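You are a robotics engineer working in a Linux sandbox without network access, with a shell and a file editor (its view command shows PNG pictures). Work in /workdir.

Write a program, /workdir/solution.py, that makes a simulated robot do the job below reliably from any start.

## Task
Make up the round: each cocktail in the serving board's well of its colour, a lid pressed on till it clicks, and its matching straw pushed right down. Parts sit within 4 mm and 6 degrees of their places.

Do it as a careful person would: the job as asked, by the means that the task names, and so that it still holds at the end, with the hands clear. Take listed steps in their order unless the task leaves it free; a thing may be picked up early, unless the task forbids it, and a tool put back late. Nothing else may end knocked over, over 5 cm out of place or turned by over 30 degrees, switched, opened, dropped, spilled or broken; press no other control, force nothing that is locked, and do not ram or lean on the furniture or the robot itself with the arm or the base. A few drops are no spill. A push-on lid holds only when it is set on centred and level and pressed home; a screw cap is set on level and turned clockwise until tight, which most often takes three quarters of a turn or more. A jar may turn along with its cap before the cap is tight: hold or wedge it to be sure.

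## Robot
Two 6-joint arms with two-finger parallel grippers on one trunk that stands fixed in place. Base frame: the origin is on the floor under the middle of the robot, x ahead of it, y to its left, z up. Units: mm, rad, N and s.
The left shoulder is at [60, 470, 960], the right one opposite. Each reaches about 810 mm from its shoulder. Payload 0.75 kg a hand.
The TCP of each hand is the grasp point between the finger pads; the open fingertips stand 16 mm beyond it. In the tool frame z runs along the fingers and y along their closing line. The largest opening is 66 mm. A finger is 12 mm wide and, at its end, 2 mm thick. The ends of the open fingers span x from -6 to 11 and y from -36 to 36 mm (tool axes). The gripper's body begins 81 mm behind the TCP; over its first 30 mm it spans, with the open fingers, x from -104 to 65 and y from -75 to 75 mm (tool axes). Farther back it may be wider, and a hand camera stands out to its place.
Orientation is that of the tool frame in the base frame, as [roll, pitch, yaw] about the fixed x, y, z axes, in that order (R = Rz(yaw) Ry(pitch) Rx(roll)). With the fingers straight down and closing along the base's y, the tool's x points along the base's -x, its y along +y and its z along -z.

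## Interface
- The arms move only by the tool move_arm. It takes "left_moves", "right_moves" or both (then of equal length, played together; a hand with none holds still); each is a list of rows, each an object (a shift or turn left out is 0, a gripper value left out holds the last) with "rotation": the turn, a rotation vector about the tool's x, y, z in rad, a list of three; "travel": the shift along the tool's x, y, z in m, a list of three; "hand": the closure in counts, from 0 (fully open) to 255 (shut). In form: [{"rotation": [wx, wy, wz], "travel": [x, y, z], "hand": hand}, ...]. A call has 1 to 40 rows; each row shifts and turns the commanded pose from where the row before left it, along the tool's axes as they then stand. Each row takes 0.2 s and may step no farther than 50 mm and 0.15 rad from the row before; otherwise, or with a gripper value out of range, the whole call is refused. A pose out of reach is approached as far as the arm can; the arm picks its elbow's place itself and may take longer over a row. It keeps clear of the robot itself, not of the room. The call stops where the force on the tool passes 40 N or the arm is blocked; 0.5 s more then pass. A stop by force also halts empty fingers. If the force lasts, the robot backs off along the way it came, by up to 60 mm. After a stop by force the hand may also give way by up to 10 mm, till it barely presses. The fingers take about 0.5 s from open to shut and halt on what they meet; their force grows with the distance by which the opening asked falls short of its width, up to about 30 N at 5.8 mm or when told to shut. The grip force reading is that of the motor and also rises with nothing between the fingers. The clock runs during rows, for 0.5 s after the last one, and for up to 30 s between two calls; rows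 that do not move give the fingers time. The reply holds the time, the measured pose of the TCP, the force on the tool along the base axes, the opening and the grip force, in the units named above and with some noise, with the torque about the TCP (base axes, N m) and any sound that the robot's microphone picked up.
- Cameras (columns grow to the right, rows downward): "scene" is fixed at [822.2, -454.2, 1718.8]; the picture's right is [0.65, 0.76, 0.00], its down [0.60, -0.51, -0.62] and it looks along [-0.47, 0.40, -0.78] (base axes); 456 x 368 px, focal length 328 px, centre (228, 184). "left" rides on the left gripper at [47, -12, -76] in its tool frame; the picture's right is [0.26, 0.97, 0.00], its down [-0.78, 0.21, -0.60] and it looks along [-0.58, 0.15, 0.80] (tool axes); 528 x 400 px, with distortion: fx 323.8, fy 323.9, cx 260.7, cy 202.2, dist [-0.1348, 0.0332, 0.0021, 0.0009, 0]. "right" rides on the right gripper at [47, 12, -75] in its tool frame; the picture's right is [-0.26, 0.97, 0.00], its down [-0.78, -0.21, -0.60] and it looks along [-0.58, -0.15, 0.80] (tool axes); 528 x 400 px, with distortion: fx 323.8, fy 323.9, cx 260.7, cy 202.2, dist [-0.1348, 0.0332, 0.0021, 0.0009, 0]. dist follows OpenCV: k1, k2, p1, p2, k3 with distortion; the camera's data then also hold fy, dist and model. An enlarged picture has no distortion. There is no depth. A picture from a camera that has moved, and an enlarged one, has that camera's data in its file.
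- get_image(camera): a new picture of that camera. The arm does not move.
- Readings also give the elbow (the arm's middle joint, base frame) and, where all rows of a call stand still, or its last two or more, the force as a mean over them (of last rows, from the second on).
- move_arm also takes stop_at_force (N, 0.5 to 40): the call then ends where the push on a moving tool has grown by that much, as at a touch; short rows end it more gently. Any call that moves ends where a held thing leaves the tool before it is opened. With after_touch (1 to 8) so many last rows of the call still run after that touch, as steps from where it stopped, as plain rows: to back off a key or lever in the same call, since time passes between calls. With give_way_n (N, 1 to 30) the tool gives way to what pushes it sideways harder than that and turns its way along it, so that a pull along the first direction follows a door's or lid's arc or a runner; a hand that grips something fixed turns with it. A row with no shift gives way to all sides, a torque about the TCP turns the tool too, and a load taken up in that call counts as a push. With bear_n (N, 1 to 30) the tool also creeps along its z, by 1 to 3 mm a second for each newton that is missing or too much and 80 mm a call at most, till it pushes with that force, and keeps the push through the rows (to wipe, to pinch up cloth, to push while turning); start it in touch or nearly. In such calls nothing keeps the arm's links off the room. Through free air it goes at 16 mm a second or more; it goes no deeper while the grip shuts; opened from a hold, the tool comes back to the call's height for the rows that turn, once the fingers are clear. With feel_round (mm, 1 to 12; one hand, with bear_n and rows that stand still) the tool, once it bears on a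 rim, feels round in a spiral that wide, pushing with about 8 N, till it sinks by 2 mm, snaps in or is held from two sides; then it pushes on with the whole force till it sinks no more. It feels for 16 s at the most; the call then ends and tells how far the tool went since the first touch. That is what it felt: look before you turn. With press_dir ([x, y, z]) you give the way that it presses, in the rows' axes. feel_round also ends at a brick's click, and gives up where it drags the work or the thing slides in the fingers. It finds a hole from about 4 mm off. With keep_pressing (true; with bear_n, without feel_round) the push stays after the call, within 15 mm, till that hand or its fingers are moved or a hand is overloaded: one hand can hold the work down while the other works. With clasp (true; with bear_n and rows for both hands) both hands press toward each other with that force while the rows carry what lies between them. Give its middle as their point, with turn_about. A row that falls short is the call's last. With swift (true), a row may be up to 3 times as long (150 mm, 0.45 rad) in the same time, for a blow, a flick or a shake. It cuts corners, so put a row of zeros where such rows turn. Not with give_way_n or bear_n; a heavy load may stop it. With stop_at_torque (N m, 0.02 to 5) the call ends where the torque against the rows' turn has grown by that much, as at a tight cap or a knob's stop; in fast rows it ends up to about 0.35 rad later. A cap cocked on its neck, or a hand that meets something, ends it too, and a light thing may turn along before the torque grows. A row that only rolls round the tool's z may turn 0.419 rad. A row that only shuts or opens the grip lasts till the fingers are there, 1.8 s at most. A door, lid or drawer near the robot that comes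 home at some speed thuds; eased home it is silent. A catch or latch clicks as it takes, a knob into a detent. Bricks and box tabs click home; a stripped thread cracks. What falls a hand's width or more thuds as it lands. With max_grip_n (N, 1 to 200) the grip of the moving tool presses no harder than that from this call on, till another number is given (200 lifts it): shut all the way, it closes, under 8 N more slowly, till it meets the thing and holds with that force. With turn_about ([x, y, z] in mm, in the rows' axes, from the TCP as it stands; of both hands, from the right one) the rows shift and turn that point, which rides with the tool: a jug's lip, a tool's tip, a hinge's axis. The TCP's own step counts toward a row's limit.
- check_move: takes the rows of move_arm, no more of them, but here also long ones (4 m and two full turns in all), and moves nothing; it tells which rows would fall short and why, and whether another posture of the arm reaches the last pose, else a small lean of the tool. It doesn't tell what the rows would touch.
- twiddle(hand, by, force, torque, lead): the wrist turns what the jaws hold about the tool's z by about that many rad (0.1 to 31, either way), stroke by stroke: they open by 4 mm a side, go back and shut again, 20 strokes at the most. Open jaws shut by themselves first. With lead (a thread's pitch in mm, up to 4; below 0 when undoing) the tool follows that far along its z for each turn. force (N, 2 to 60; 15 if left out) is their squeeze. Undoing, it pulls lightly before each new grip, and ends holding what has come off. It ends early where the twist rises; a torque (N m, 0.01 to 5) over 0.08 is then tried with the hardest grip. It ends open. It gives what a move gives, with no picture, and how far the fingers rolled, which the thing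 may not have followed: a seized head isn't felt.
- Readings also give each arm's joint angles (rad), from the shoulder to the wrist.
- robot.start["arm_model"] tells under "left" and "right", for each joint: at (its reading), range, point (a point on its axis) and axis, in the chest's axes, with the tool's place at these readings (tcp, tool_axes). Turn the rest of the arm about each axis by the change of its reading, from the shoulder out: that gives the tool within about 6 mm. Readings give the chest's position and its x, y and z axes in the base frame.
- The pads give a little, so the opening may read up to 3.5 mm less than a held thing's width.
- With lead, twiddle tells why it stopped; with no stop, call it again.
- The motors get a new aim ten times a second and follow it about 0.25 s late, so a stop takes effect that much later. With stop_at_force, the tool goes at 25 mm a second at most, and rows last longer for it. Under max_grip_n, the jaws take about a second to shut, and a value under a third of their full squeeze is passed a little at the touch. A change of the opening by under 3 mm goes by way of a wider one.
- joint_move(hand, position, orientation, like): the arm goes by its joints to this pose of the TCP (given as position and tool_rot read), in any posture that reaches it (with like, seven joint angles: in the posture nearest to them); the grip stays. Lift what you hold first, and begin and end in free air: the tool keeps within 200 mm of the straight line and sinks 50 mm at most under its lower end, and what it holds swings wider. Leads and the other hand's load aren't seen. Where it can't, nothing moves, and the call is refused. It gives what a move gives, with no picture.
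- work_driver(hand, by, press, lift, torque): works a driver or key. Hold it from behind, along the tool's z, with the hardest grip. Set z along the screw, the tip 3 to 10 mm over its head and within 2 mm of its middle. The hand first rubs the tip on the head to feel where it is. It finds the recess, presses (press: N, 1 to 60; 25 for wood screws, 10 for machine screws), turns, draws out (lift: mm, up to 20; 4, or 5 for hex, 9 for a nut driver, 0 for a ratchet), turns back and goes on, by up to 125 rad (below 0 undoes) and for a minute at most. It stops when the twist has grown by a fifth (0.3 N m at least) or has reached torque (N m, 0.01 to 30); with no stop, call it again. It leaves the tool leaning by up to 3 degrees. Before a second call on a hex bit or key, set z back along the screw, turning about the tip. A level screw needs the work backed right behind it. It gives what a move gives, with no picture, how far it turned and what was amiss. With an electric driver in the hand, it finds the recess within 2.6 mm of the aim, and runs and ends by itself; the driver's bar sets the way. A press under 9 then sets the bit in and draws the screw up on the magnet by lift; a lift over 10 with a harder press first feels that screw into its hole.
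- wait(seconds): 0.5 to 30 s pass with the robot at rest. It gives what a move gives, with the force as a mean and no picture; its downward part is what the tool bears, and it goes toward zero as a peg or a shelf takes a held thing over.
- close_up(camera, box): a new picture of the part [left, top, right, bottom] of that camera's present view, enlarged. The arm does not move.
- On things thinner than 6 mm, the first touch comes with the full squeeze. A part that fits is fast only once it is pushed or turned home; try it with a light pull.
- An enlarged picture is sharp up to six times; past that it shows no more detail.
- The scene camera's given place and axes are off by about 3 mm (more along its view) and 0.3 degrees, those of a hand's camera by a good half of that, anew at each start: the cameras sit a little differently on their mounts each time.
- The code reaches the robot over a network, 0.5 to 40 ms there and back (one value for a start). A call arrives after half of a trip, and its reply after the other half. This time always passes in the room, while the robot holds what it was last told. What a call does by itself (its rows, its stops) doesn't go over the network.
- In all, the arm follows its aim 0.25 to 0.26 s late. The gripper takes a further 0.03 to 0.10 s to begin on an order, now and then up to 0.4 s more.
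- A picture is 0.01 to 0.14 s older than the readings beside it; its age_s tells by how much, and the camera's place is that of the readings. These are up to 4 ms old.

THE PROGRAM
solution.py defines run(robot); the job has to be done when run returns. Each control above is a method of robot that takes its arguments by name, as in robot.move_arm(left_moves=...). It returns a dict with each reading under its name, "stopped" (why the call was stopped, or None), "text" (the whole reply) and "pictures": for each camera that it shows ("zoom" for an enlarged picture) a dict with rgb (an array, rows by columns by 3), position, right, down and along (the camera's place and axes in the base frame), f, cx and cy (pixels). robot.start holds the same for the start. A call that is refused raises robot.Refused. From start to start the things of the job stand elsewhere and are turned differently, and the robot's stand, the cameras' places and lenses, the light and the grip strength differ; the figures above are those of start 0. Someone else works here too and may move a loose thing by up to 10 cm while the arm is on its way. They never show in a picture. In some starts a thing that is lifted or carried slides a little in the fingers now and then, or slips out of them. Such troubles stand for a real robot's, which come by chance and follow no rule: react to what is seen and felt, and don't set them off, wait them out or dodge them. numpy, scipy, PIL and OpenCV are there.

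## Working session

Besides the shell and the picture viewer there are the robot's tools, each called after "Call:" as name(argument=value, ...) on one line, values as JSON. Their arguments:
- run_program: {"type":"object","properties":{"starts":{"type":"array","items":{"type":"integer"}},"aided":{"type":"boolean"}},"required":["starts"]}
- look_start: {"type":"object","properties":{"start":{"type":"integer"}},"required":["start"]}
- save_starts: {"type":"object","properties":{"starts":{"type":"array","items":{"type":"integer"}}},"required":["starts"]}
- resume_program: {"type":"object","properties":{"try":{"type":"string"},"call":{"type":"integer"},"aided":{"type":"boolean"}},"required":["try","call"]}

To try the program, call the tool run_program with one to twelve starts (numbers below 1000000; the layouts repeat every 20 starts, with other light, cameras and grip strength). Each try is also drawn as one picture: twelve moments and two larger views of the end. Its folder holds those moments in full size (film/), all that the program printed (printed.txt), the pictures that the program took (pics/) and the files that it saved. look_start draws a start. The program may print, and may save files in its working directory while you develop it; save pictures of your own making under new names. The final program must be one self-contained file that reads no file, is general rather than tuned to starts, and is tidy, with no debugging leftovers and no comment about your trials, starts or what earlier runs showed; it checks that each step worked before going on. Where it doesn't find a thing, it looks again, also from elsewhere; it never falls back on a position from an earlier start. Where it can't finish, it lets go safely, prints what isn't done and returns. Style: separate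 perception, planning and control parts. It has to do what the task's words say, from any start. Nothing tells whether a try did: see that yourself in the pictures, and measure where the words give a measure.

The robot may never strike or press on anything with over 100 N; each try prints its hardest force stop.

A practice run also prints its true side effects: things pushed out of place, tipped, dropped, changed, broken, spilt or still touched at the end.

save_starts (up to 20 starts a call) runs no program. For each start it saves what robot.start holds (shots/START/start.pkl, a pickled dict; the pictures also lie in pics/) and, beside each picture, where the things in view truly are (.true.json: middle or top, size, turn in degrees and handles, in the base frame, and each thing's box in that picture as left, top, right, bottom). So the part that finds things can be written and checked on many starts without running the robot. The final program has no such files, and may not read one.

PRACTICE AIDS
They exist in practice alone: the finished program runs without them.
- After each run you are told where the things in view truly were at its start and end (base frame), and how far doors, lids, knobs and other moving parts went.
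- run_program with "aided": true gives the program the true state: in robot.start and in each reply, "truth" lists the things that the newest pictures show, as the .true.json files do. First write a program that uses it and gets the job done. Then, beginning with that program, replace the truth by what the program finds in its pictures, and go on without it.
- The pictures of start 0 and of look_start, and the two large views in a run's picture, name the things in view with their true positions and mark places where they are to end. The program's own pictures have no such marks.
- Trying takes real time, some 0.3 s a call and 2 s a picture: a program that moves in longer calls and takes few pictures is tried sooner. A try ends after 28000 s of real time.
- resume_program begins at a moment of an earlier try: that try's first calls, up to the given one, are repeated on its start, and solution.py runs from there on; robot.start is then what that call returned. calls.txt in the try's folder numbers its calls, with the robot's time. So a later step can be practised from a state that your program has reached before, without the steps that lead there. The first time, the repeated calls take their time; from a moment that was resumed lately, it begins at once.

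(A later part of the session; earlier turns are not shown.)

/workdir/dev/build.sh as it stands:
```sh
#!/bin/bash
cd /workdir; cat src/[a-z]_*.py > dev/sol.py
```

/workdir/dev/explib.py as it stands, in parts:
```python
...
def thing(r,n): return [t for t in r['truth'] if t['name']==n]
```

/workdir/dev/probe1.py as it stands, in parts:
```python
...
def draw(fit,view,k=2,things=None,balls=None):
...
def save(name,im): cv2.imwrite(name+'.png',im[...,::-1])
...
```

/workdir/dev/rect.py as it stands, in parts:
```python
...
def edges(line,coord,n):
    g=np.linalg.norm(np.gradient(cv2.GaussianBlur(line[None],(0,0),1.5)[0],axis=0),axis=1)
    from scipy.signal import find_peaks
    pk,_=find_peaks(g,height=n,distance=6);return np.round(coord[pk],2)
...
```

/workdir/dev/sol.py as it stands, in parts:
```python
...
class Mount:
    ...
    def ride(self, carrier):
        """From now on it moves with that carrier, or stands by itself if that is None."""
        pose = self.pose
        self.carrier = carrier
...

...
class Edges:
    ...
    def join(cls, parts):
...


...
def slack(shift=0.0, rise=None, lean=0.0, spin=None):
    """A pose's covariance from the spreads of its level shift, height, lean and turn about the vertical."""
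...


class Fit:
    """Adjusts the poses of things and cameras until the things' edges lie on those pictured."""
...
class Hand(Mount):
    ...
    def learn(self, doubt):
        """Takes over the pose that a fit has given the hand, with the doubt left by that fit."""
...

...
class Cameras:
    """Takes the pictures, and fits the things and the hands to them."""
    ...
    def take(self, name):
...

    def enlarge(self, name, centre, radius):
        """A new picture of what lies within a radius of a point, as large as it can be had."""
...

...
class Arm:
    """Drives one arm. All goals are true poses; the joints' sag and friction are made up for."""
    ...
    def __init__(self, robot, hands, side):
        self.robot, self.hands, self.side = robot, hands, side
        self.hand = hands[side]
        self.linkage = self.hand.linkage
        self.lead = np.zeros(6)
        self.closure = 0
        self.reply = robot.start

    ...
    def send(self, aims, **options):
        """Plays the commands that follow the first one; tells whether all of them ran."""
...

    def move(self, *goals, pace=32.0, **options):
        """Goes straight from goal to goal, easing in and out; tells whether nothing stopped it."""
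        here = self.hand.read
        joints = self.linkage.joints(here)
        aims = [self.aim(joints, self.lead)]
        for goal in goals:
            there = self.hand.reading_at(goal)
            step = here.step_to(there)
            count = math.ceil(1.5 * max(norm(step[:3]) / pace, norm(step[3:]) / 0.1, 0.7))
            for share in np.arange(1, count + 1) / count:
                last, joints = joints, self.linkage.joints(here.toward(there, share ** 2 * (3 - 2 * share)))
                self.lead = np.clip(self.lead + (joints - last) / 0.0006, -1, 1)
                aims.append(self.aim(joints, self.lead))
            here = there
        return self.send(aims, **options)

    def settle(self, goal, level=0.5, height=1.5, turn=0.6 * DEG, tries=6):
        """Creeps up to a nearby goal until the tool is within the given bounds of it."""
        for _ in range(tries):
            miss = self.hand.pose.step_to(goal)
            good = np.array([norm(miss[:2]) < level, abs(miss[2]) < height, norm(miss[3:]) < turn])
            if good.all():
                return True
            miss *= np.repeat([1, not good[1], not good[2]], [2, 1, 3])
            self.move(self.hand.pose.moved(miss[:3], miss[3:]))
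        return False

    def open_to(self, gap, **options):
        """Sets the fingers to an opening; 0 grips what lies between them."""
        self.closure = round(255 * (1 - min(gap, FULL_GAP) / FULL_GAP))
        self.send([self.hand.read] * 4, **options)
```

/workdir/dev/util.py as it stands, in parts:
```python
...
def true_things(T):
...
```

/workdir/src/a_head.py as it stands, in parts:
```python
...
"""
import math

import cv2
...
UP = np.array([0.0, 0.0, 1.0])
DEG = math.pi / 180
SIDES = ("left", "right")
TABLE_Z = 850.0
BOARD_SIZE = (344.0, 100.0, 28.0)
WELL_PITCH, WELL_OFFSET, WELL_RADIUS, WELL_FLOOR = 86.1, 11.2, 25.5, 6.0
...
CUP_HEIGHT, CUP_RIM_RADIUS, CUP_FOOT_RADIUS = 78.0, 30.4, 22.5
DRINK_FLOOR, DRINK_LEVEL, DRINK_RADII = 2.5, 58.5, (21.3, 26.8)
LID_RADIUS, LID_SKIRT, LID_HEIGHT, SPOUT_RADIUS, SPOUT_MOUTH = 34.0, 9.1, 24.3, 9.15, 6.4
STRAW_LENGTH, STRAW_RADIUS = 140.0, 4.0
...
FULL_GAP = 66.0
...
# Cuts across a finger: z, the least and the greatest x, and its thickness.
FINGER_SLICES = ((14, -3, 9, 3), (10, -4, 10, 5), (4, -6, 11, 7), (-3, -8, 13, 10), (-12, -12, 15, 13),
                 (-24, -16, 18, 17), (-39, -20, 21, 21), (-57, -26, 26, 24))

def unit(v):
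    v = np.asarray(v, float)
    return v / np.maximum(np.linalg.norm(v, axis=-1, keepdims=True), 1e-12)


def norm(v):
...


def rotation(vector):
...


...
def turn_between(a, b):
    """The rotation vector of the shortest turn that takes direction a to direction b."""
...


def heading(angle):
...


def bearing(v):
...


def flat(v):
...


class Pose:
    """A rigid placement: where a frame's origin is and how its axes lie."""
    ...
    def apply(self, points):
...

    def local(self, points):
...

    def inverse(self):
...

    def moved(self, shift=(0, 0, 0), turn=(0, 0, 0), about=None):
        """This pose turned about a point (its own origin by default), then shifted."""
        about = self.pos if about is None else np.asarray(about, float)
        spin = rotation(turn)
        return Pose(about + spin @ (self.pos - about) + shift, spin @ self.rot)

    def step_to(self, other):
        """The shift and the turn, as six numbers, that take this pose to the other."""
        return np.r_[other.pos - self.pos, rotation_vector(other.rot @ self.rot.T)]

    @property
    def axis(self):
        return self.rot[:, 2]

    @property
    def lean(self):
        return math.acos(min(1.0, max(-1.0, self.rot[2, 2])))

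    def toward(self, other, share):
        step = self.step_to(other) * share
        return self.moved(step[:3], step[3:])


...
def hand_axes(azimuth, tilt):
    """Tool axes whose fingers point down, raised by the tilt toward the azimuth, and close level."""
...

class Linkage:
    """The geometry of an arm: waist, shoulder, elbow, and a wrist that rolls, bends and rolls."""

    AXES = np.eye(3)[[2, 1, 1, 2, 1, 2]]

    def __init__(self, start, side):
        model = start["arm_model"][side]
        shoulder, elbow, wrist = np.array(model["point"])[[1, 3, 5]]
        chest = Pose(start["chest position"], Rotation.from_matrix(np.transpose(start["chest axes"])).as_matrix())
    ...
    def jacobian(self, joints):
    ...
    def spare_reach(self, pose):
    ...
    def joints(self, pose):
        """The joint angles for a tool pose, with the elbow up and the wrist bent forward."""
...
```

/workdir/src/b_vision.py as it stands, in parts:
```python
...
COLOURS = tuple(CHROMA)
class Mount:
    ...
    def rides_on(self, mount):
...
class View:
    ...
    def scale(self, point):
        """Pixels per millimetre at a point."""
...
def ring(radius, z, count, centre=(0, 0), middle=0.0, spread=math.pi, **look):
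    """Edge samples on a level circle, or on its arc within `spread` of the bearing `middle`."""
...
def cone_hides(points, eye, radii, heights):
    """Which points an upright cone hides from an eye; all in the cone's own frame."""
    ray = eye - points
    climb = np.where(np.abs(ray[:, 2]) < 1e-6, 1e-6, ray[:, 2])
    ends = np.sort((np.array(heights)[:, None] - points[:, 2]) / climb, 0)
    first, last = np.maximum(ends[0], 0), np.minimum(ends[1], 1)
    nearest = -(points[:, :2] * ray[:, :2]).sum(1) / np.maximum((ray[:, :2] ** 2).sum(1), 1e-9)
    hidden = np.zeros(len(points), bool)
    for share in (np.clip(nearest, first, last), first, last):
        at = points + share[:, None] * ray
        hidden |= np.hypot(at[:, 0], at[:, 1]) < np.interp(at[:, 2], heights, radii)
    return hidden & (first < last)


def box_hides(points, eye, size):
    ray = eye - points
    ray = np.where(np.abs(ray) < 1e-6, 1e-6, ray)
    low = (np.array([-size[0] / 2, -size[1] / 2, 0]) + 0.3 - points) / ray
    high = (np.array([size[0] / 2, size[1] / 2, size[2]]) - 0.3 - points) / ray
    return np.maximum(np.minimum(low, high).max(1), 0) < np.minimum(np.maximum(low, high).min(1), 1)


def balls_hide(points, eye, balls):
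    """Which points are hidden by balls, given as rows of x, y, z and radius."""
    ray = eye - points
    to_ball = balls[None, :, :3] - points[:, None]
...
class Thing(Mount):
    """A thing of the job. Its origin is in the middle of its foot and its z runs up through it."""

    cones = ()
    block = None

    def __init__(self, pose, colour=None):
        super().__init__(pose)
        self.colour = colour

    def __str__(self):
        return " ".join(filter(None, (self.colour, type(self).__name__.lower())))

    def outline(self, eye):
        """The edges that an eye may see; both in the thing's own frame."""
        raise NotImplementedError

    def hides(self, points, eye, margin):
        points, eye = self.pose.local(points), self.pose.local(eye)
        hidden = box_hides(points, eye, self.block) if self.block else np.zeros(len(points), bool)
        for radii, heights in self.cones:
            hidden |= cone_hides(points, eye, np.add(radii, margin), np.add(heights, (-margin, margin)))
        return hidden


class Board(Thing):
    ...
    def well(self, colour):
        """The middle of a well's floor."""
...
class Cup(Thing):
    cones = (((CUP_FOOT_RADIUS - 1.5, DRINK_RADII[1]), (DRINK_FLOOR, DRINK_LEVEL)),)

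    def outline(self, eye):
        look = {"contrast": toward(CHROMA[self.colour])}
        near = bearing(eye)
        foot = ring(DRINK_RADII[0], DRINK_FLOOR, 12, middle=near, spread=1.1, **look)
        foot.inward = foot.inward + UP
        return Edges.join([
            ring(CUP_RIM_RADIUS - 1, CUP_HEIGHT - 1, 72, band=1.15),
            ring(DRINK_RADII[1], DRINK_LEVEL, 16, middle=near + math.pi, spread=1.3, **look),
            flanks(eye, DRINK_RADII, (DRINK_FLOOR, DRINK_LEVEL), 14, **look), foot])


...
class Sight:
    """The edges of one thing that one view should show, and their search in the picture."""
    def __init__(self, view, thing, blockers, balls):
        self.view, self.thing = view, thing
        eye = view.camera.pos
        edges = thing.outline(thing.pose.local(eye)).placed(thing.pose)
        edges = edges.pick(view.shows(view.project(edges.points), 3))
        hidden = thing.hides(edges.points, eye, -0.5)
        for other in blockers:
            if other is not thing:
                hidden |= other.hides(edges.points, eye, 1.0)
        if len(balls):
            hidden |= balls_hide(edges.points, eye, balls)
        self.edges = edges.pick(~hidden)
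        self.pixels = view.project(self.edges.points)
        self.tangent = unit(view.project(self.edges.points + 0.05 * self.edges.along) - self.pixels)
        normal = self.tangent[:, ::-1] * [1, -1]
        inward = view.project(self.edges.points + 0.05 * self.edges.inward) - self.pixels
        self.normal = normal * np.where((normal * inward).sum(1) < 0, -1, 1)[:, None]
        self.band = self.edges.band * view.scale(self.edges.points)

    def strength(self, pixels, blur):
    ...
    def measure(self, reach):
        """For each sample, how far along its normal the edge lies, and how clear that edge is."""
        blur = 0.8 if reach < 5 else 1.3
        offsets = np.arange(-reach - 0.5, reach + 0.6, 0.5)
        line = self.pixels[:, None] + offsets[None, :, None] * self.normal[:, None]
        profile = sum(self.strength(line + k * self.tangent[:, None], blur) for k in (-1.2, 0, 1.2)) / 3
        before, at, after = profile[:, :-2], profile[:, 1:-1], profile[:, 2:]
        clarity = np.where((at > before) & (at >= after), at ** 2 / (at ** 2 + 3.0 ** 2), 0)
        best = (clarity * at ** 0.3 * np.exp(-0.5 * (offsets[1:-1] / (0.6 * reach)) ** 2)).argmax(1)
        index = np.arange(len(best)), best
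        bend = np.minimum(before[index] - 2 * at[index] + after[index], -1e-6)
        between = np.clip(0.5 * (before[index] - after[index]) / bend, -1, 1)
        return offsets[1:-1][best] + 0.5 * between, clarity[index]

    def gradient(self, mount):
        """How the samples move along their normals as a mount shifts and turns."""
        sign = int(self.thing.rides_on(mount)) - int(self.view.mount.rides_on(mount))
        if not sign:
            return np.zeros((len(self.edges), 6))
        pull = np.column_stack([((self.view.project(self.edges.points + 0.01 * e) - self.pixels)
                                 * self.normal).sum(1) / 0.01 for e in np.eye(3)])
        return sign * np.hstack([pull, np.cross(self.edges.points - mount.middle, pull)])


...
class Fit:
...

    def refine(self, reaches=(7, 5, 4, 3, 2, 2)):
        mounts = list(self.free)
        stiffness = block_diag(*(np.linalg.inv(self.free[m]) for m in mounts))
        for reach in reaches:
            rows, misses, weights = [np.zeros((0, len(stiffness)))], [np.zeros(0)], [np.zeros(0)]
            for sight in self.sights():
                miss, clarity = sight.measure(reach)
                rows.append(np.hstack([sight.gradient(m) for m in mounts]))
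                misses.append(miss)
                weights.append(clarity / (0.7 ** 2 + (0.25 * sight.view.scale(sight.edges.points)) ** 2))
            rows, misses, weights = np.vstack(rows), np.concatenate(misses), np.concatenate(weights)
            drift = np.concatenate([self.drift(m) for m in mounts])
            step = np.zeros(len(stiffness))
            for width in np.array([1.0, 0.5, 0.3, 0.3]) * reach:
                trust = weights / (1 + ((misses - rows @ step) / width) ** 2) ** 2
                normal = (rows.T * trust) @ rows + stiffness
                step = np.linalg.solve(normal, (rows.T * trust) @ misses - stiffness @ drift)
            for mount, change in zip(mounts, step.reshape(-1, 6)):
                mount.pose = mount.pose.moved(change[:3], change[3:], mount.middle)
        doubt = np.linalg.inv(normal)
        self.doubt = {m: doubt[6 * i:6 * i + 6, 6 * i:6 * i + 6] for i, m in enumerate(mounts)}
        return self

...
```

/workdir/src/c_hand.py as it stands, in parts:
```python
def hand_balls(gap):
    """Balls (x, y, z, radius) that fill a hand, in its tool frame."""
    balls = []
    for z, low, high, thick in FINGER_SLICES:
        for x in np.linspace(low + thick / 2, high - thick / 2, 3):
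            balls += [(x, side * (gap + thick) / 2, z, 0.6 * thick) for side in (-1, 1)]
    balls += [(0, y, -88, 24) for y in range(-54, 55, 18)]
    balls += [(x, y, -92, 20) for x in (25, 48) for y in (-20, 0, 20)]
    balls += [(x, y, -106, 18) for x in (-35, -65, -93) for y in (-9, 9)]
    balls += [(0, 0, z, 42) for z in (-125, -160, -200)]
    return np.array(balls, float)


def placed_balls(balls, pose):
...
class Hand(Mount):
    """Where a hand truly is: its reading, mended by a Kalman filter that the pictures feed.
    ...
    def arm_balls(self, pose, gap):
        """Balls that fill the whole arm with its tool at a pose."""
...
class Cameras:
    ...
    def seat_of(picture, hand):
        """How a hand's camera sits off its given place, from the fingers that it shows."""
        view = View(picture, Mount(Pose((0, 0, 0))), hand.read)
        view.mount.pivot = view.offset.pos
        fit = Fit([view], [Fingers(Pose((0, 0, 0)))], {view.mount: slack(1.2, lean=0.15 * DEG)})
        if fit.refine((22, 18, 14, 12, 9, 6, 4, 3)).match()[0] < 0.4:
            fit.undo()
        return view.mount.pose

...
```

```bash
cd /workdir; python - <<'E'
import pickle,numpy as np
np.set_printoptions(precision=1,suppress=True,linewidth=250)
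o=pickle.load(open('runs/008_start0/id.pkl','rb'))
for part in(o[:62],o[62:]):
    print('slow meas');print((np.array([m for t,c,m in part[:14]]).T*1e3))
    for tag in('dith1','dith2','one'):
        P=[x for x in part if x[0].startswith(tag)]
        e=np.array([m-c for t,c,m in P])*1e3
        if tag=='one':
            S=np.array([[1 if ch=='+' else -1 for ch in t[3:]] for t,c,m in P])
            mid=np.array([(e[S[:,j]>0,j].mean()+e[S[:,j]<0,j].mean())/2 for j in range(6)]);w=np.array([(e[S[:,j]<0,j].mean()-e[S[:,j]>0,j].mean())/2 for j in range(6)])
            print(tag,'mid',mid,'w',w,'sd',(e-mid+S*w).std(0))
        else: print(tag,e.mean(0),e.std(0))
E
```

```text
slow meas
[[ 0.7 -0.4 -0.8  1.4  6.1  4.2  8.7 10.1 12.1 12.3 12.5 12.4 12.8 12.5]
 [14.8 14.5 13.8 13.7 13.6 13.7 14.3 16.5 18.5 18.4 19.3 18.9 18.2 18.1]
 [-8.2 -5.5 -2.  -2.5 -1.   2.5  3.8  5.5  5.3  6.   5.2  5.9  7.4  7.8]
 [ 4.   9.1  9.4  9.4  7.8 19.5 16.7 14.8 21.2 21.1 21.1 21.1 19.7 19.8]
 [22.1 19.7 20.  25.5 24.1 24.4 30.4 30.5 35.6 34.9 36.8 36.5 35.8 35.4]
 [-0.8 -3.5 -4.  -0.3  5.   1.6  7.6 11.9 12.3 12.5 12.7 12.6 15.8 15.4]]
dith1 [-5.3  8.8 -4.7  4.4 16.4 -7.8] [1.8 3.2 2.2 3.3 2.7 5.4]
dith2 [-2.8  8.1 -6.2  0.2 19.5 -1.8] [1.6 1.9 2.1 4.  2.7 5.7]
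one mid [-2.   7.9 -7.  -1.8 21.4 -0.2] w [ 2.   9.4  6.5  2.3  3.4 -0.4] sd [2.  2.3 2.2 3.7 2.9 5.2]
slow meas
[[  0.9   4.6   8.6   9.2  11.1  14.1  15.9  17.9  18.3  18.7  18.7  18.8  18.8  18.9]
 [  0.2   6.1  15.4  15.1  24.4  24.3  24.   23.2  24.5  25.2  25.2  25.9  25.9  26.5]
 [ -4.5 -11.7 -24.2 -23.3 -27.3 -21.1 -10.   -5.9  -3.4  -4.7  -4.7  -6.3  -6.3  -7.4]
 [  1.8   1.8  -1.2   0.    2.2   2.6   5.5   6.5  11.   10.8  10.8  10.7  10.7  10.6]
 [ 17.9  25.2  37.5  35.9  45.6  40.4  36.4  36.   47.1  47.8  47.8  48.7  48.7  49.2]
 [  4.5   6.   11.5  12.3  14.7  18.7  19.9  22.9  23.3  23.7  23.7  23.9  23.9  24. ]]
dith1 [  2.7  19.1 -21.6  -3.6  26.7   4.3] [1.1 3.9 6.9 2.1 4.3 2.5]
dith2 [  3.1  15.2 -16.8  -3.4  24.8   5.9] [ 1.6  5.4 10.4  1.7  7.5  2.1]
one mid [  3.1  12.7 -13.2  -3.4  22.8   5.5] w [ 2.3 17.1 -0.1  0.8  0.7  1.3] sd [ 1.3  5.9 11.3  2.2  7.1  2.5]
```

```bash
cd /workdir/dev; python - <<'E'
from util import *
o=pickle.load(open('../runs/008_start0/id.pkl','rb'))
st=pickle.load(open('../shots/0/start.pkl','rb'));k=Linkage(st,'right')
for part,(p,t) in zip((o[:62],o[62:]),(([380,-250,1020],.5),([470,50,1000],.6))):
    az=bearing(np.array(p)-k.base.pos);q=k.joints(Pose(p,hand_axes(az,t)));J=k.jacobian(q);Rz=rotation([0,0,-az]);print(np.degrees(q))
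    e=np.array([block_diag(Rz,Rz*1e3)@J@(m-c) for t,c,m in part[:46]]);e-=e.mean(0)
    for j in range(6):print(' '.join(f'{v:4.1f}' for v in e[:,j]))
E
```

```text
[ 34.5   0.2 103.4   0.   47.8  -0. ]
 0.7  1.1  0.9  0.8  1.4  1.2  0.6  1.0  1.0  0.9  0.9  0.7  0.4  0.4 -1.4 -0.3 -0.4  0.5  0.6  0.5 -0.1 -0.6 -0.5  0.4  1.4 -1.5  0.3 -1.8 -0.3 -0.9 -0.7  0.6 -0.7  0.3 -0.5 -0.5  0.0  0.0 -1.6  0.9 -0.9 -1.2 -0.4 -0.8 -1.1 -1.2
 1.2  0.4 -0.7 -1.0 -0.4 -0.5 -0.3 -1.1 -0.4 -0.4 -0.3 -0.3 -0.4 -0.5  0.8  0.3  0.2 -0.2 -0.3 -0.5 -0.4 -0.2  0.0  0.7  0.4 -0.7 -0.3  0.1  0.0 -0.5  0.4  0.3  0.7  0.1  0.2 -0.3  0.1  0.4  0.2 -0.1  0.1  1.2  0.1  0.4  0.7  0.9
-1.3 -0.3  0.4  1.8  3.1  3.5  3.9  4.1  4.7  4.5  4.3  4.2  4.0  3.9 -3.5 -0.7 -3.5  1.0 -2.3 -2.0 -1.9 -1.7 -0.5 -2.1 -2.0 -0.3 -1.4 -0.7 -2.0 -1.4 -1.5 -0.7 -2.0 -1.1 -0.7 -1.0 -1.0 -0.5 -1.7 -0.4  0.0 -0.5 -1.8 -1.1 -1.3 -0.4
 0.8  1.6 -1.3 -2.4 -4.4  2.4 -0.3 -3.0  0.6  0.6  0.6  0.6  0.7  0.7  1.2  4.0  2.0 -0.8 -0.3 -0.3  0.4  0.9  1.8  0.7  0.3 -0.4  1.7 -0.1 -0.6 -0.3  2.1  2.5 -0.1 -0.2 -0.7 -3.3 -1.9 -0.7  1.2 -2.1 -0.5 -2.3 -0.3 -1.5  0.8 -0.3
 5.4 -0.6 -3.6 -4.6 -10.7 -12.8 -10.8 -12.9 -12.0 -12.0 -10.0 -10.0 -10.1 -10.1  9.5  4.6 10.4 -4.1  2.0  1.3  4.0  2.4  0.3  2.5  2.0  2.3  4.1  3.4  4.6  1.0  3.9  1.8  4.0  3.3  5.6  3.5  2.1 -0.2  8.8  2.0  2.7  2.3  9.0  4.7  4.6  6.5
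 1.3  1.5  1.7  0.9  1.6  0.1  0.2 -1.5 -1.1 -1.1 -1.1 -1.1 -3.1 -3.1 -0.1 -0.2  3.5 -1.1 -1.4  1.9  2.5  6.4  4.2 -1.2 -1.2 -1.1  2.2 -3.6  3.9  2.3  2.5  2.6  1.3 -2.9 -3.8 -3.3 -2.5 -3.6 -4.2 -4.9  4.8  2.6 -0.2 -1.4  3.3 -2.4
[51.7 55.1 29.2 -0.  61.4  0. ]
-0.9 -0.3  0.2  0.9  0.7  1.2  0.9  0.9 -0.7 -0.6 -0.6 -0.5 -0.5 -0.4  0.1  0.3 -0.1 -0.5  0.4  0.0  0.2  0.5  0.5  0.7 -0.1  0.2  1.5 -0.2  0.5 -0.4 -0.3 -0.8  0.5  0.2 -0.3 -1.1  1.2 -0.7 -0.1 -0.2 -0.5  0.4  0.0  0.2 -1.8 -0.7
-1.5 -0.7 -0.3 -1.4 -1.4 -1.0 -1.0 -1.2 -1.8 -1.6 -1.6 -1.5 -1.5 -1.5  1.7  0.1 -1.1  0.3  0.5  0.3  0.5  1.0  0.9  0.3  0.7  0.9 -0.9  0.7  0.8 -0.1  0.9  2.1 -0.1 -1.1 -0.2  0.7  1.1 -0.6  1.3 -0.4  0.9  0.4  1.3  1.2  1.7  2.2
 5.9  6.5  6.5  8.9  5.7  6.1  4.6  5.8  5.1  5.1  5.1  5.2  5.2  5.2 -10.7 -1.3 -4.2 -5.1 -0.5  2.6  1.8 -3.8 -2.9 -3.5 -4.6  1.3 -4.3 -5.4 -1.1 -5.6 -6.1  2.6 -6.2  1.2 -2.8 -3.8 -3.0 -1.9 -4.2 -1.3  3.9 -3.6  4.6 -9.7 -0.0 -3.2
 2.8  0.6 -2.5 -3.9 -3.4 -3.9 -3.5 -3.9 -2.4 -2.3 -2.3 -2.3 -2.3 -2.3  1.9  2.7 -2.3 -0.3  2.9 -0.9  1.2  0.9  0.8 -0.2 -2.0 -0.9 -1.6  1.9  2.9  0.7  0.7  0.5 -0.6  3.4  1.8  2.8  2.6  1.8  1.7  0.3  2.4  1.6  0.6  0.7  3.4  0.5
-12.1 -12.1 -9.1 -16.1 -7.2 -12.2 -11.3 -14.4 -5.5 -5.5 -5.5 -5.5 -5.5 -5.5 15.5  4.9  5.8  9.4  3.2 -2.8 -2.4  5.7  5.7  2.9  6.5 -2.0  4.6  8.4 -1.5  8.6  6.5 -3.1  6.1 -0.6  6.2  5.5  1.2  7.3  7.5  3.6 -1.6  7.2 -3.1 10.5  1.9 -0.0
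-0.8  1.1 -0.3 -0.8 -1.3 -2.1 -1.5 -2.4 -2.5 -2.5 -2.5 -2.5 -2.5 -2.5  1.2  1.1  0.4  3.6 -0.2 -2.6  1.4  1.1  1.7  1.7 -0.3  1.2  2.1  1.0  1.2  3.8  4.0  0.4 -0.8 -3.1 -0.1 -0.9  3.5 -1.5 -0.5 -0.6 -0.1 -0.9  3.0 -0.4  1.5  1.0
```

```bash
cd /workdir; python - <<'E'
h=open('src/a_head.py').read()
a=h.index('FINGER_SLICES');b=h.index('\n\n\ndef unit')
h=h[:a]+'''FINGER_SLICES = ((14, -3, 9, 3), (10, -4, 10, 5), (4, -6, 11, 8), (-3, -8, 13, 11), (-12, -12, 15, 15),
                 (-24, -16, 18, 21), (-39, -20, 21, 26), (-57, -26, 26, 28))'''+h[b:]
open('src/a_head.py','w').write(h)
c=open('src/c_hand.py').read()
c=c.replace('''    balls += [(x, y, -92, 20) for x in (25, 48) for y in (-20, 0, 20)]''','''    balls += [(x, y, -88, 25) for x in (25, 51) for y in (-15, 0, 15)]''')
c=c.replace('fit.refine((22, 18, 14, 12, 9, 6, 4, 3))','fit.refine(reaches=(6, 5, 4, 3.3, 2.5, 1.7, 1.1, 0.8))')
open('src/c_hand.py','w').write(c)

s=open('src/b_vision.py').read()
# solids
s=s.replace('''    cones = ()
    block = None

''','''    cones = ()
    block = None
    clear = ()

''')
s=s.replace('''    """A thing of the job. Its origin is in the middle of its foot and its z runs up through it."""
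''','''    """A thing of the job. Its origin is in the middle of its foot and its z runs up through it.

    Its bulk is a block or upright cones (radii, heights); the `clear` cones hide nothing.
    """
''')
s=s.replace('''        return hidden


class Board''','''        return hidden

    def distance(self, points):
        """How far points are from the thing's bulk; negative inside it."""
        points = self.pose.local(points)
        beyond = [np.abs(points - UP * self.block[2] / 2) - np.divide(self.block, 2)] if self.block else []
        for radii, heights in self.cones + self.clear:
            beyond.append(np.column_stack([
                np.hypot(points[:, 0], points[:, 1]) - np.interp(points[:, 2], heights, radii),
                np.maximum(heights[0] - points[:, 2], points[:, 2] - heights[1])]))
        return np.min([np.linalg.norm(np.maximum(b, 0), axis=1) + np.minimum(b.max(1), 0) for b in beyond], 0)


class Board''')
s=s.replace('''(DRINK_FLOOR, DRINK_LEVEL)),)

''','''(DRINK_FLOOR, DRINK_LEVEL)),)
    clear = (((CUP_FOOT_RADIUS, CUP_RIM_RADIUS), (0.0, CUP_HEIGHT)),)

''',1)
s=s.replace('''        self.band = self.edges.band * view.scale(self.edges.points)
''','''        self.scale = view.scale(self.edges.points)
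        self.band = self.edges.band * self.scale
''')
s=s.replace('''        blur = 0.8 if reach < 5 else 1.3
        offsets''','''        blur = 0.8 if reach < 5 else 1.3
        reach = round(2 * reach) / 2
        offsets''')
s=s.replace('''    def gradient(self, mount):''','''    def scan(self, radius):
        """Shifts in the picture within a radius, and how many samples each lays on an edge."""
        stride = 1.0 if radius <= 10 else 1.5 if radius <= 24 else 3.0
        line = np.arange(-(radius // stride), radius // stride + 1) * stride
        shifts = np.stack(np.meshgrid(line, line), -1).reshape(-1, 2)
        shifts = shifts[np.linalg.norm(shifts, axis=1) <= radius]
        strength = self.strength(self.pixels[:, None] + shifts[None], 1.3 if stride < 2 else 2.0)
        nearness = 1 - 0.15 * (np.linalg.norm(shifts, axis=1) / radius) ** 2
        return shifts, (strength / (strength + 5.0)).sum(0) * nearness

    def measure_whole(self, reach):
        """Like measure, but with the outline shifted as one piece."""
        shifts, score = self.scan(reach)
        clarity = (score.max() - np.median(score)) / max(len(self.edges), 30)
        return self.normal @ shifts[score.argmax()], np.full(len(self.edges), 3 * clarity ** 2)

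    def gradient(self, mount):''')
a=s.index('    def refine(');
s=s[:a]+'''    def refine(self, searches=(), reaches=(2.5, 1.8, 1.2, 0.8, 0.6)):
        """Seeks whole outlines within each of the searches, then single edges within each reach (mm)."""
        for search in searches:
            self.adjust(Sight.measure_whole, search)
        for reach in reaches:
            self.adjust(Sight.measure, reach)
        return self

    def adjust(self, measure, reach):
        """One round of measuring the edges and of robust least squares."""
        mounts = list(self.free)
        stiffness = block_diag(*(np.linalg.inv(self.free[m]) for m in mounts))
        table = [np.zeros((0, len(stiffness) + 3))]
        for sight in self.sights():
            pixels = float(np.clip(reach * np.median(sight.scale), 2.0, 60.0))
            miss, clarity = measure(sight, pixels)
            weight = clarity / (0.7 ** 2 + (0.25 * sight.scale) ** 2)
            table.append(np.column_stack([*map(sight.gradient, mounts), miss, weight, np.full(len(miss), pixels)]))
        table = np.vstack(table)
        rows, (misses, weights, widths) = table[:, :-3], table[:, -3:].T
        drift = np.concatenate([self.drift(m) for m in mounts])
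        step = np.zeros(len(stiffness))
        for share in (1.0, 0.5, 0.3, 0.3):
            trust = weights / (1 + ((misses - rows @ step) / (share * widths)) ** 2) ** 2
            doubt = np.linalg.inv((rows.T * trust) @ rows + stiffness)
            step = doubt @ ((rows.T * trust) @ misses - stiffness @ drift)
        for i, mount in enumerate(mounts):
            own = slice(6 * i, 6 * i + 6)
            mount.pose = mount.pose.moved(step[own][:3], step[own][3:], mount.middle)
            self.doubt[mount] = doubt[own, own]

    def match(self, things=None, views=None):
        """The share of the expected edge samples that the pictures bear out, and their number."""
        found = [np.zeros(0)]
        for sight in self.sights(views, things):
            miss, clarity = sight.measure(3)
            found.append((np.abs(miss) < 1.0 + 0.2 * np.minimum(sight.scale, 5)) & (clarity > 0.3))
        found = np.concatenate(found)
        return (float(found.mean()) if len(found) else 0.0), len(found)

    def aim(self, view, radius, rolls):
        """Coarse search: swings the view's mount until the things are roughly in place."""
        start, camera, tries = view.mount.pose, view.camera, [(0.0, view.mount.pose)]
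        for roll in rolls:
            rolled = view.mount.pose = start.moved(turn=camera.axis * roll, about=camera.pos)
            sights = self.sights([view])
            if sights:
                shifts, scores = zip(*(sight.scan(radius) for sight in sights))
                score = sum(scores) / max(sum(len(sight.edges) for sight in sights), 20)
                across, down = shifts[0][score.argmax()]
                swing = view.camera.rot @ [down, -across, 0] / view.focal[0]
                tries.append((score.max(), rolled.moved(turn=swing, about=camera.pos)))
        view.mount.pose = max(tries, key=lambda t: t[0])[1]
        return self
'''
open('src/b_vision.py','w').write(s)
E
cat > src/f_plan.py <<'E'

# ======================================================================================
# Planning: grips, ways and places to watch from
# ======================================================================================


@dataclass(frozen=True)
class Hold:
    """How a kind of thing is held and brought to its place."""

    height: float       # of the pinch, above the thing's foot
    depth: float        # of the pinch, along the fingers from the TCP
    opening: float      # of the fingers before and after the pinch
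    width: float        # of the thing at the pinch
    tilts: range        # of the hand, in degrees
    best_tilt: float
    entry: float        # how far above its place the thing is lined up

    def tool(self, pose, azimuth, tilt):
        """The tool pose that pinches a thing of this pose."""
        axes = rotation(turn_between(UP, pose.axis)) @ hand_axes(azimuth, tilt)
        return Pose(pose.apply(UP * self.height) - axes @ [PAD_MIDDLE, 0, self.depth], axes)


PAD_MIDDLE = 3.0
HOLDS = {
    Cup: Hold(52.0, 2.0, 66.0, 55.0, range(10, 56, 5), 25, BOARD_SIZE[2] - WELL_FLOOR + 8),
    Lid: Hold(20.0, 9.0, 40.0, 2 * SPOUT_RADIUS, range(5, 51, 5), 20, 14.0),
    Straw: Hold(STRAW_LENGTH - 12, 6.0, 26.0, 2 * STRAW_RADIUS, range(15, 81, 5), 35, 101.0),
}
STANDOFF = 55.0
CLUTTER_TOP = TABLE_Z + 100


def backed_off(pose, distance=STANDOFF):
    return pose.moved(-distance * pose.axis)


def shortfall(value, least, enough):
    """A cost that is nil for a value that is enough, 4 at the least value, and infinite below it."""
    return math.inf if value < least else 4 * (max(enough - value, 0) / (enough - least)) ** 2


def awkwardness(hand, pose):
    """The cost of a tool pose near the end of the arm's reach, or with a nearly straight wrist."""
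    joints, limits = hand.linkage.joints(pose), hand.linkage.limits
    return (shortfall(hand.linkage.spare_reach(pose), 12, 45) + shortfall(joints[4] / DEG, 13, 30)
            + shortfall(np.minimum(joints - limits[:, 0], limits[:, 1] - joints).min() / DEG, 6, 15))


class Planner:
    def __init__(self, things, hands, scene_eye):
        self.things, self.hands, self.scene_eye = things, hands, scene_eye

    def clearance(self, balls, ignore=()):
        """The least distance from balls to the things; the table counts as a little farther."""
        points, radii = balls[:, :3], balls[:, 3]
        gaps = [thing.distance(points) for thing in self.things
                if not any(thing.rides_on(other) for other in ignore)]
        return float((np.min(gaps + [points[:, 2] - TABLE_Z + 6], 0) - radii).min())

    def stance(self, hand, thing, pose, tool_at, lift, opening):
        """The best azimuth for a hand that holds a thing at a pose, is lifted, and backs off open."""
        straight = bearing(pose.pos - hand.linkage.base.pos)
        balls = hand_balls(opening)
        options = [(math.inf, None)]
        for swing in np.arange(-70, 71, 10) * DEG:
            tool = tool_at(straight + swing)
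            poses = [tool, backed_off(tool), tool.moved(UP * lift)]
            cost = max(awkwardness(hand, p) for p in poses) + (swing / 0.8) ** 2
            if cost < min(options, key=first)[0]:
                poses += [backed_off(tool, STANDOFF / 2), tool.moved(UP * lift / 2)]
                room = self.clearance(np.vstack([placed_balls(balls, p) for p in poses]), (thing,))
                options.append((cost + shortfall(room, 3, 16), tool))
        return min(options, key=first)

    def grip(self, hand, thing, place, hold):
        """The cost and the tool pose of the best grip for taking a thing to a place."""
        options = [(math.inf, None)]
        for tilt in sorted(hold.tilts, key=lambda t: abs(t - hold.best_tilt)):
            cost = ((tilt - hold.best_tilt) / 18) ** 2
            for pose, lift in ((place, hold.entry), (thing.pose, 45.0)):
                if cost < min(options, key=first)[0]:
                    extra, tool = self.stance(hand, thing, pose, lambda a: hold.tool(pose, a, tilt * DEG),
                                              lift, hold.opening)
                    cost += extra
            if cost < min(options, key=first)[0]:
                options.append((cost, tool))
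        return min(options, key=first)

    def delivery(self, hand, thing, place, hold):
        """The cost and the pose, turned about its axis as suits the hand, for a held thing at a place."""
        def tool_at(azimuth):
            level = Pose(place.pos) @ thing.seat.inverse()
            return place @ Pose((0, 0, 0), rotation(UP * (azimuth - azimuth_of(level)))) @ thing.seat.inverse()

        place = Pose(place.pos, rotation(turn_between(UP, place.axis)))
        cost, tool = self.stance(hand, thing, place, tool_at, hold.entry, hold.opening)
        return cost, tool and tool @ thing.seat

    def route(self, hand, goal):
        """Poses that lead to a goal: up, across over everything, and down."""
        balls = np.vstack([hand_balls(hand.gap)] + [
            placed_balls(thing.balls, thing.seat) for thing in self.things if thing.carrier is hand])
        ends = (hand.pose, goal)
        lows = [(placed_balls(balls, end)[:, 2] - balls[:, 3]).min() for end in ends]
        options = []
        for level in CLUTTER_TOP + np.arange(0, 121, 15):
            start, end = (self.within_reach(hand, end.moved(UP * max(level - low, 0))) for end, low in zip(ends, lows))
            way = [start.toward(end, share) for share in np.linspace(0, 1, 3 + int(norm(end.pos - start.pos) / 20))]
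            room = self.clearance(np.vstack([placed_balls(balls, p) for p in way]), (hand,))
            wrist = min(hand.linkage.joints(p)[4] for p in way) / DEG
            options.append((min(room - 18, wrist - 12, 0), [start, end, goal]))
            if options[-1][0] == 0:
                break
        return max(options, key=first)[1]

    @staticmethod
    def within_reach(hand, pose):
        inward = unit(flat(hand.linkage.base.pos - pose.pos))
        for _ in range(100):
            if hand.linkage.spare_reach(pose) < 12:
                pose = pose.moved(2 * inward)
        return pose

    def post(self, hand, lens, board):
        """A tool pose from which an idle hand's camera watches the board from its own side."""
        target = board.pose.apply([0, WELL_OFFSET, 80])
        wells = np.array([board.well(c) + UP * z for c in COLOURS for z in (20, 80, 160)])
        outward = math.copysign(1, hand.linkage.base.pos[1])
        options = []
        for swing, rise, distance in itertools.product(range(85, 146, 10), (30, 38, 46), (380, 430, 480)):
            sight = heading(outward * swing * DEG) * math.cos(rise * DEG) + UP * math.sin(rise * DEG)
            axes = hand_axes(bearing(-sight), (90 - rise - 30) * DEG)
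            tool = Pose(target + distance * sight - axes @ lens, axes)
            balls = hand.arm_balls(tool, FULL_GAP)
            alike = max(sight @ unit(self.scene_eye - target), 0) ** 4
            options.append((awkwardness(hand, tool) + shortfall(self.clearance(balls), 25, 60) + 3 * alike
                            + 20 * balls_hide(wells, self.scene_eye, balls + [0, 0, 0, 20]).mean()
                            + ((swing - 120) / 30) ** 2 + ((rise - 36) / 15) ** 2 + (distance - 380) / 100, tool))
        return min(options, key=first)[1]
E
python - <<'E'
h=open('/workdir/src/a_head.py').read()
h=h.replace('import math\n','import itertools\nimport math\nfrom dataclasses import dataclass, replace\n')
h=h.replace('''class Linkage:''','''def azimuth_of(tool):
    return bearing(np.cross(tool.rot[:, 1], UP))


def first(option):
    return option[0]


class Linkage:''')
open('/workdir/src/a_head.py','w').write(h)
s=open('/workdir/src/b_vision.py').read()
s=s.replace('''    def distance(self, points):''','''    @property
    def balls(self):
        """Balls that fill a round thing, in its own frame."""
        rims = [(ring(radius - 4, z, 1 if radius < 5 else 12).points)
                for radii, heights in self.cones + self.clear
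                for z in np.linspace(heights[0] + 4, heights[1] - 4, 1 + int(np.ptp(heights) / 10))
                for radius in [np.interp(z, heights, radii)]]
        return np.column_stack([np.vstack(rims), np.full(sum(map(len, rims)), 4.0)])

    def distance(self, points):''')
open('/workdir/src/b_vision.py','w').write(s)
E
dev/build.sh; cd dev; cat > pl.py <<'E'
from util import *
import time,glob
def truth(k):
    T={}
    for f in glob.glob(f'/workdir/shots/{k}/pics/*.true.json'):
        d=json.load(open(f))
        for t in (d if isinstance(d,list) else d.get('things',[])):
            if 'centre' in t: T[(t['name'],tuple(t['centre']))]=t
    return true_things(T.values())
if __name__=='__main__':
  for k in range(20):
    st=pickle.load(open(f'../shots/{k}/start.pkl','rb'));T=truth(k);t0=time.time()
    hands={s:Hand(st,s) for s in SIDES};P=Planner(T,hands,np.array(st['pictures']['scene']['position']))
    B=[t for t in T if isinstance(t,Board)][0];o=f'{k} '
    f=lambda c,tool:'--' if tool is None else f'{c:.0f}@{180-tool.lean/DEG:.0f}'
    cups={t.colour:t for t in T if isinstance(t,Cup)}
    for c in B.order:
        o+=f(*P.grip(hands['right'],cups[c],Pose(B.well(c)),HOLDS[Cup]))+' ';cups[c].pose=Pose(B.well(c))
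    o+='| lids ';lids=[t for t in T if isinstance(t,Lid)]
    for c in B.order[::-1]:
        pl=Pose(B.well(c)+UP*71);r=[P.grip(hands['left'],l,pl,HOLDS[Lid]) for l in lids];i=int(np.argmin([x[0] for x in r]));o+=f(*r[i])+' ';lids.pop(i).pose=pl
    o+='| straws ';S={t.colour:t for t in T if isinstance(t,Straw)}
    for c in B.order[::-1]:
        if c not in S:continue
        pl=Pose(B.well(c)+UP*2);o+=f(*P.grip(hands['left'],S[c],pl,HOLDS[Straw]))+' ';S[c].pose=pl
    print(o,*[P.post(hands[s],np.array([47,0,-76]),B).pos.round() for s in SIDES],f'{time.time()-t0:.0f}s')
E
python pl.py
```

```text
0 -- 1@40 0@25 0@25 | lids 9@50 4@35 3@20 3@15 | straws 9@65 5@50 0@35 0@35  [ 349.  194. 1111.] [ 336. -198. 1078.] 2s
1 3@30 0@25 0@25 0@25 | lids -- -- 5@45 3@25 | straws -- 13@75 2@55 0@40  [ 360.   81. 1111.] [ 360. -291. 1111.] 1s
2 7@55 1@35 0@25 0@25 | lids 4@30 3@15 3@15 3@15 | straws 2@45 0@30 0@35 0@35  [ 263.  242. 1111.] [ 250. -149. 1078.] 3s
3 6@50 1@35 0@25 0@25 | lids 6@50 4@30 3@15 3@15 | straws 8@70 5@40 0@35 0@35  [ 274.  191. 1078.] [ 355. -192. 1111.] 2s
4 -- 0@25 0@25 0@25 | lids -- 6@45 4@30 3@20 | straws 15@80 -- 1@45 0@35  [ 348.  136. 1111.] [ 382. -256. 1111.] 2s
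5 3@45 0@30 0@25 0@25 | lids -- 6@50 4@30 3@20 | straws -- 13@80 1@45 0@35  [ 345.  159. 1078.] [ 358. -232. 1111.] 2s
6 1@35 0@25 0@25 0@25 | lids 7@50 4@30 3@15 3@15 | straws 8@60 5@40 0@35 0@35  [ 260.  150. 1111.] [ 260. -222. 1111.] 2s
7 3@45 0@25 0@25 0@25 | lids 5@40 3@25 3@15 3@20 | straws 4@55 2@35 0@35 0@35  [ 309.  217. 1111.] [ 275. -175. 1111.] 3s
8 0@30 0@25 0@25 0@25 | lids -- 5@40 3@20 4@25 | straws 11@70 7@50 0@35 0@35  [ 259.  147. 1078.] [ 306. -264. 1111.] 2s
9 -- 1@40 0@25 0@25 | lids 6@45 4@30 3@15 3@15 | straws 5@55 4@40 0@35 0@35  [ 309.  231. 1078.] [ 322. -160. 1111.] 2s
10 3@40 0@25 0@25 0@25 | lids -- 5@40 3@25 3@15 | straws 13@75 -- 0@40 0@35  [ 351.  162. 1111.] [ 270. -221. 1078.] 2s
11 1@30 0@25 0@25 0@25 | lids 9@50 4@35 3@20 3@10 | straws 10@65 -- 0@35 0@35  [ 298.  155. 1111.] [ 217. -228. 1078.] 2s
12 9@50 1@35 0@25 0@25 | lids -- 5@40 3@20 3@15 | straws 10@75 10@70 0@40 0@35  [ 388.  208. 1111.] [ 354. -185. 1111.] 2s
13 1@30 0@25 0@25 0@25 | lids 7@50 4@30 3@15 3@10 | straws 7@60 6@40 0@35 0@35  [ 243.  165. 1078.] [ 290. -246. 1111.] 2s
14 0@20 0@25 0@25 0@25 | lids -- -- 5@40 3@25 | straws -- -- 2@55 0@40  [ 266.   25. 1111.] [ 331. -342. 1111.] 1s
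15 1@25 0@25 0@25 0@25 | lids 7@50 4@30 3@15 3@15 | straws 8@60 5@45 0@35 0@35  [ 269.  152. 1111.] [ 204. -215. 1111.] 3s
16 7@55 1@40 0@25 0@25 | lids 4@30 3@15 3@15 3@15 | straws 3@40 0@30 0@35 0@35  [ 264.  251. 1111.] [ 251. -141. 1078.] 2s
17 1@20 0@25 0@25 0@25 | lids -- 5@45 3@25 5@20 | straws -- 7@55 0@40 0@35  [ 243.  115. 1078.] [ 290. -296. 1111.] 2s
18 1@40 0@25 0@25 0@25 | lids 4@35 3@20 3@15 3@15 | straws 3@50 1@35 0@35 0@35  [ 186.  165. 1111.] [ 251. -201. 1111.] 2s
19 0@20 0@25 0@25 0@25 | lids -- 6@45 3@25 3@15 | straws -- 13@80 0@40 0@35  [ 221.   63. 1111.] [ 286. -304. 1111.] 2s
```

```bash
cd /workdir; python - <<'E'
c=open('src/g_control.py').read()
c=c.replace('''        self.closure = 0
''','''        self.push = 0.0
        self.closure = 0
''')
c=c.replace('''    def move(self, *goals, pace=32.0, **options):
        """Goes straight from goal to goal, easing in and out; tells whether nothing stopped it."""
        here = self.hand.read
        joints = self.linkage.joints(here)
        aims = [self.aim(joints, self.lead)]
''','''    def move(self, *goals, pace=32.0, **options):
        """Goes straight from goal to goal, easing in and out; tells whether nothing stopped it."""
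        here = self.hand.read
        joints = self.linkage.joints(here)
        aims = [self.aim(joints, self.lead, self.push)]
''').replace('''                aims.append(self.aim(joints, self.lead))''','''                aims.append(self.aim(joints, self.lead, self.push))''')
c=c.replace('level=0.5, height=1.5, turn=0.6 * DEG, tries=6','level=0.8, height=1.5, turn=0.8 * DEG, tries=5')
c=c.replace('''            miss *= np.repeat([1, not good[1], not good[2]], [2, 1, 3])''','''            miss *= np.repeat([1, not good[1], not good[2]], [2, 1, 3]) * (1.0 if norm(miss[:3]) > 4 else 0.75)''')
c=c.replace('''    def open_to(''','''    def press(self, force, **options):
        """Brings the downward push to a force, in such a way that nothing is pushed sideways."""
        joints = self.linkage.joints(self.hand.read)
        pushes = np.linspace(self.push, force, 2 + int(abs(force - self.push) / 2.5))
        self.push = force
        return self.send([self.aim(joints, self.lead, push) for push in [*pushes, force, force]], **options)

    def open_to(''')
open('src/g_control.py','w').write(c)
E
cat > dev/p3.py <<'E'
class Job:
    def __init__(s,robot):
        s.robot=robot;s.hands={k:Hand(robot.start,k) for k in SIDES};s.cams=Cameras(robot,s.hands);s.arms={k:Arm(robot,s.hands,k) for k in SIDES}
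        s.T=true_things(robot.start['truth']);s.board=[t for t in s.T if isinstance(t,Board)][0]
        s.P=Planner(s.T,s.hands,s.cams.whole['scene'].camera.pos);s.n=0
        gi,cu=robot.get_image,robot.close_up
        def rec(f):
            def g(**k):
                r=f(**k);s.truth=r['truth'];return r
            return g
        class W: get_image=staticmethod(rec(gi));close_up=staticmethod(rec(cu))
        s.cams.robot=W
    def tr(s,t):
        c=t.pose.apply(UP*{Cup:39,Lid:12,Straw:70,Board:14}[type(t)]);key={Cup:f'{t.colour} cocktail',Lid:'cup lid',Straw:f'{t.colour} straw',Board:'serving board'}[type(t)]
        o=[x for x in s.truth if x['name']==key]
        if not o:return f'{t} {c} unseen'
        x=min(o,key=lambda x:norm(c-x['centre']));return f"{t} {c} lean {t.pose.lean/DEG:.1f} true-est {x['centre']-c} tilt {x['tilt']}"
    def fit(s,views,loose,searches=(5,),aim=False,show=()):
        hs=[h for h in s.hands.values() if any(v.mount is h for v in views) or any(t.rides_on(h) for t in loose)]
        f=Fit(views,s.T,{**{h:h.doubt for h in hs},**loose},balls=s.cams.screens)
        if aim:f.aim(views[0],50,np.arange(-6,7,2)*DEG)
        f.refine(searches)
        for i,v in enumerate(views):save(f'f{s.n:02}_{i}',draw(f,v,1))
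        print(f' fit{s.n}',*[f'{s.tr(t)} m',*[]] if 0 else [f'{s.tr(t)} m'+','.join('%.2f/%d'%f.match([t],[v]) for v in views) for t in show])
        s.n+=1
        for h in hs:h.learn(f.doubt[h])
        return f
    def post(s,a):
        a.open_to(66);a.move(*s.P.route(a.hand,s.P.post(a.hand,s.cams.whole[a.side].offset.pos,s.board)))
    def say(s,a,tag): 
        r=a.reply;t=r['text'];snd=[l for l in t.split('\n') if 'sound' in l or 'click' in l or 'thud' in l or 'microphone' in l]
        print(tag,a.hand.pose.pos,'F',a.force,'gap',a.hand.gap,r[a.side+'_grip_force'],r['stopped'] or '',snd or '')
    def pick(s,a,t,place):
        hold=HOLDS[type(t)];c,tool=s.P.grip(a.hand,t,place,hold);az,tilt=azimuth_of(tool),math.pi-tool.lean
        print('PICK',t,c,tilt/DEG)
        a.open_to(hold.opening);a.move(*s.P.route(a.hand,backed_off(tool)))
        s.fit([s.cams.take(a.side)],{t:slack(1.5,.1)},(8,),show=[t])
        tool=hold.tool(t.pose,az,tilt);a.settle(backed_off(tool),1.5,3,1*DEG)
        a.move(tool,pace=14);a.settle(tool);s.say(a,' at')
        a.open_to(0);s.say(a,' shut');t.ride(a.hand)
        a.move(a.hand.pose.moved(UP*45),pace=14);s.say(a,' up')
        s.fit([s.cams.take(a.side),s.cams.enlarge('scene',t.pose.apply(UP*hold.height*.7),90)],{t:slack(1.5,lean=2*DEG)},(4,),show=[t])
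    def align(s,a,t,place,extra):
        hold=HOLDS[type(t)];c,pose=s.P.delivery(a.hand,t,place(),hold);other=SIDES[a.side=='left']
        def tool(h): return Pose(place().pos+UP*h,pose.rot)@t.seat.inverse()
        a.move(*s.P.route(a.hand,tool(hold.entry+8)),pace=22)
        for i in range(2):
            c=t.pose.apply(UP*20)
            s.fit([s.cams.enlarge('scene',c,85),s.cams.enlarge(other,c,85),s.cams.take(a.side)],{t:slack(1,lean=1.5*DEG),s.board:slack(1,0,0,.3*DEG),**extra},(4,),show=[t])
            a.settle(tool(hold.entry));print('  miss',place().pos+UP*hold.entry-t.pose.pos)
        return tool
    def release(s,a,t,carrier,extra={}):
        hold=HOLDS[type(t)];a.open_to(hold.opening);s.say(a,' open');t.ride(carrier);a.move(backed_off(a.hand.pose),pace=14);s.say(a,' back')
        c=t.pose.apply(UP*hold.height*.7)
        s.fit([s.cams.enlarge('scene',c,85),s.cams.enlarge(SIDES[a.side=='left'],c,85),s.cams.take(a.side)],{t:slack(2,lean=2*DEG),s.board:slack(1,0,0,.3*DEG),**extra},(4,),show=[t,s.board])
def run(robot):
    j=Job(robot);L,R=j.arms['left'],j.arms['right'];B=j.board
    for a in(L,R):j.post(a)
    for a in(L,R):j.fit([j.cams.take(a.side)],{},aim=True,show=[B])
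    j.fit([j.cams.enlarge('scene',B.pose.pos,170)],{j.cams.bracket:slack(3,lean=.3*DEG)},(12,5),show=[B])
    cups={t.colour:t for t in j.T if isinstance(t,Cup)}
    for c in('yellow','red'):
        t=cups[c];place=lambda:Pose(B.well(c))
        j.pick(R,t,place());tool=j.align(R,t,place,{})
        R.move(tool(3),pace=8);j.say(R,' low');print('   foot',t.pose.pos-place().pos)
        for f in(2,5,0):R.press(f);j.say(R,f' press{f}');print('   foot',t.pose.pos-place().pos)
        j.release(R,t,B)
    j.post(R)
    lids=sorted([t for t in j.T if isinstance(t,Lid)],key=lambda t:t.pose.pos[0])
    for c,t in zip(('red','yellow'),lids):
        place=lambda:Pose(cups[c].pose.apply(UP*71))
        j.pick(L,t,place());tool=j.align(L,t,place,{cups[c]:slack(.5,.3,.5*DEG)})
        L.move(tool(4),pace=5);j.say(L,' low');print('   foot',t.pose.pos-place().pos)
        for f in(2,5,9,13,17,22,27,0):L.press(f);j.say(L,f' press{f}');print('   foot',t.pose.pos-place().pos)
        j.release(L,t,cups[c]);cups[c].lid=t
    S={t.colour:t for t in j.T if isinstance(t,Straw)}
    for c in('yellow',):
        t=S[c];place=lambda:Pose(cups[c].lid.pose.apply(UP*-69))
        j.pick(L,t,place());tool=j.align(L,t,place,{cups[c].lid:slack(.5,.3,.5*DEG)})
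        for h in(90,80,70,50,30,10,2):L.move(tool(h),pace=8);j.say(L,f' h{h}');print('   foot',t.pose.pos-place().pos)
        for f in(2,5,9,0):L.press(f);j.say(L,f' press{f}');print('   foot',t.pose.pos-place().pos)
        j.release(L,t,cups[c])
E
dev/build.sh; cat dev/sol.py dev/probe1.py dev/p3.py > solution.py; python -c "import solution"
```

```text
(no output)
```

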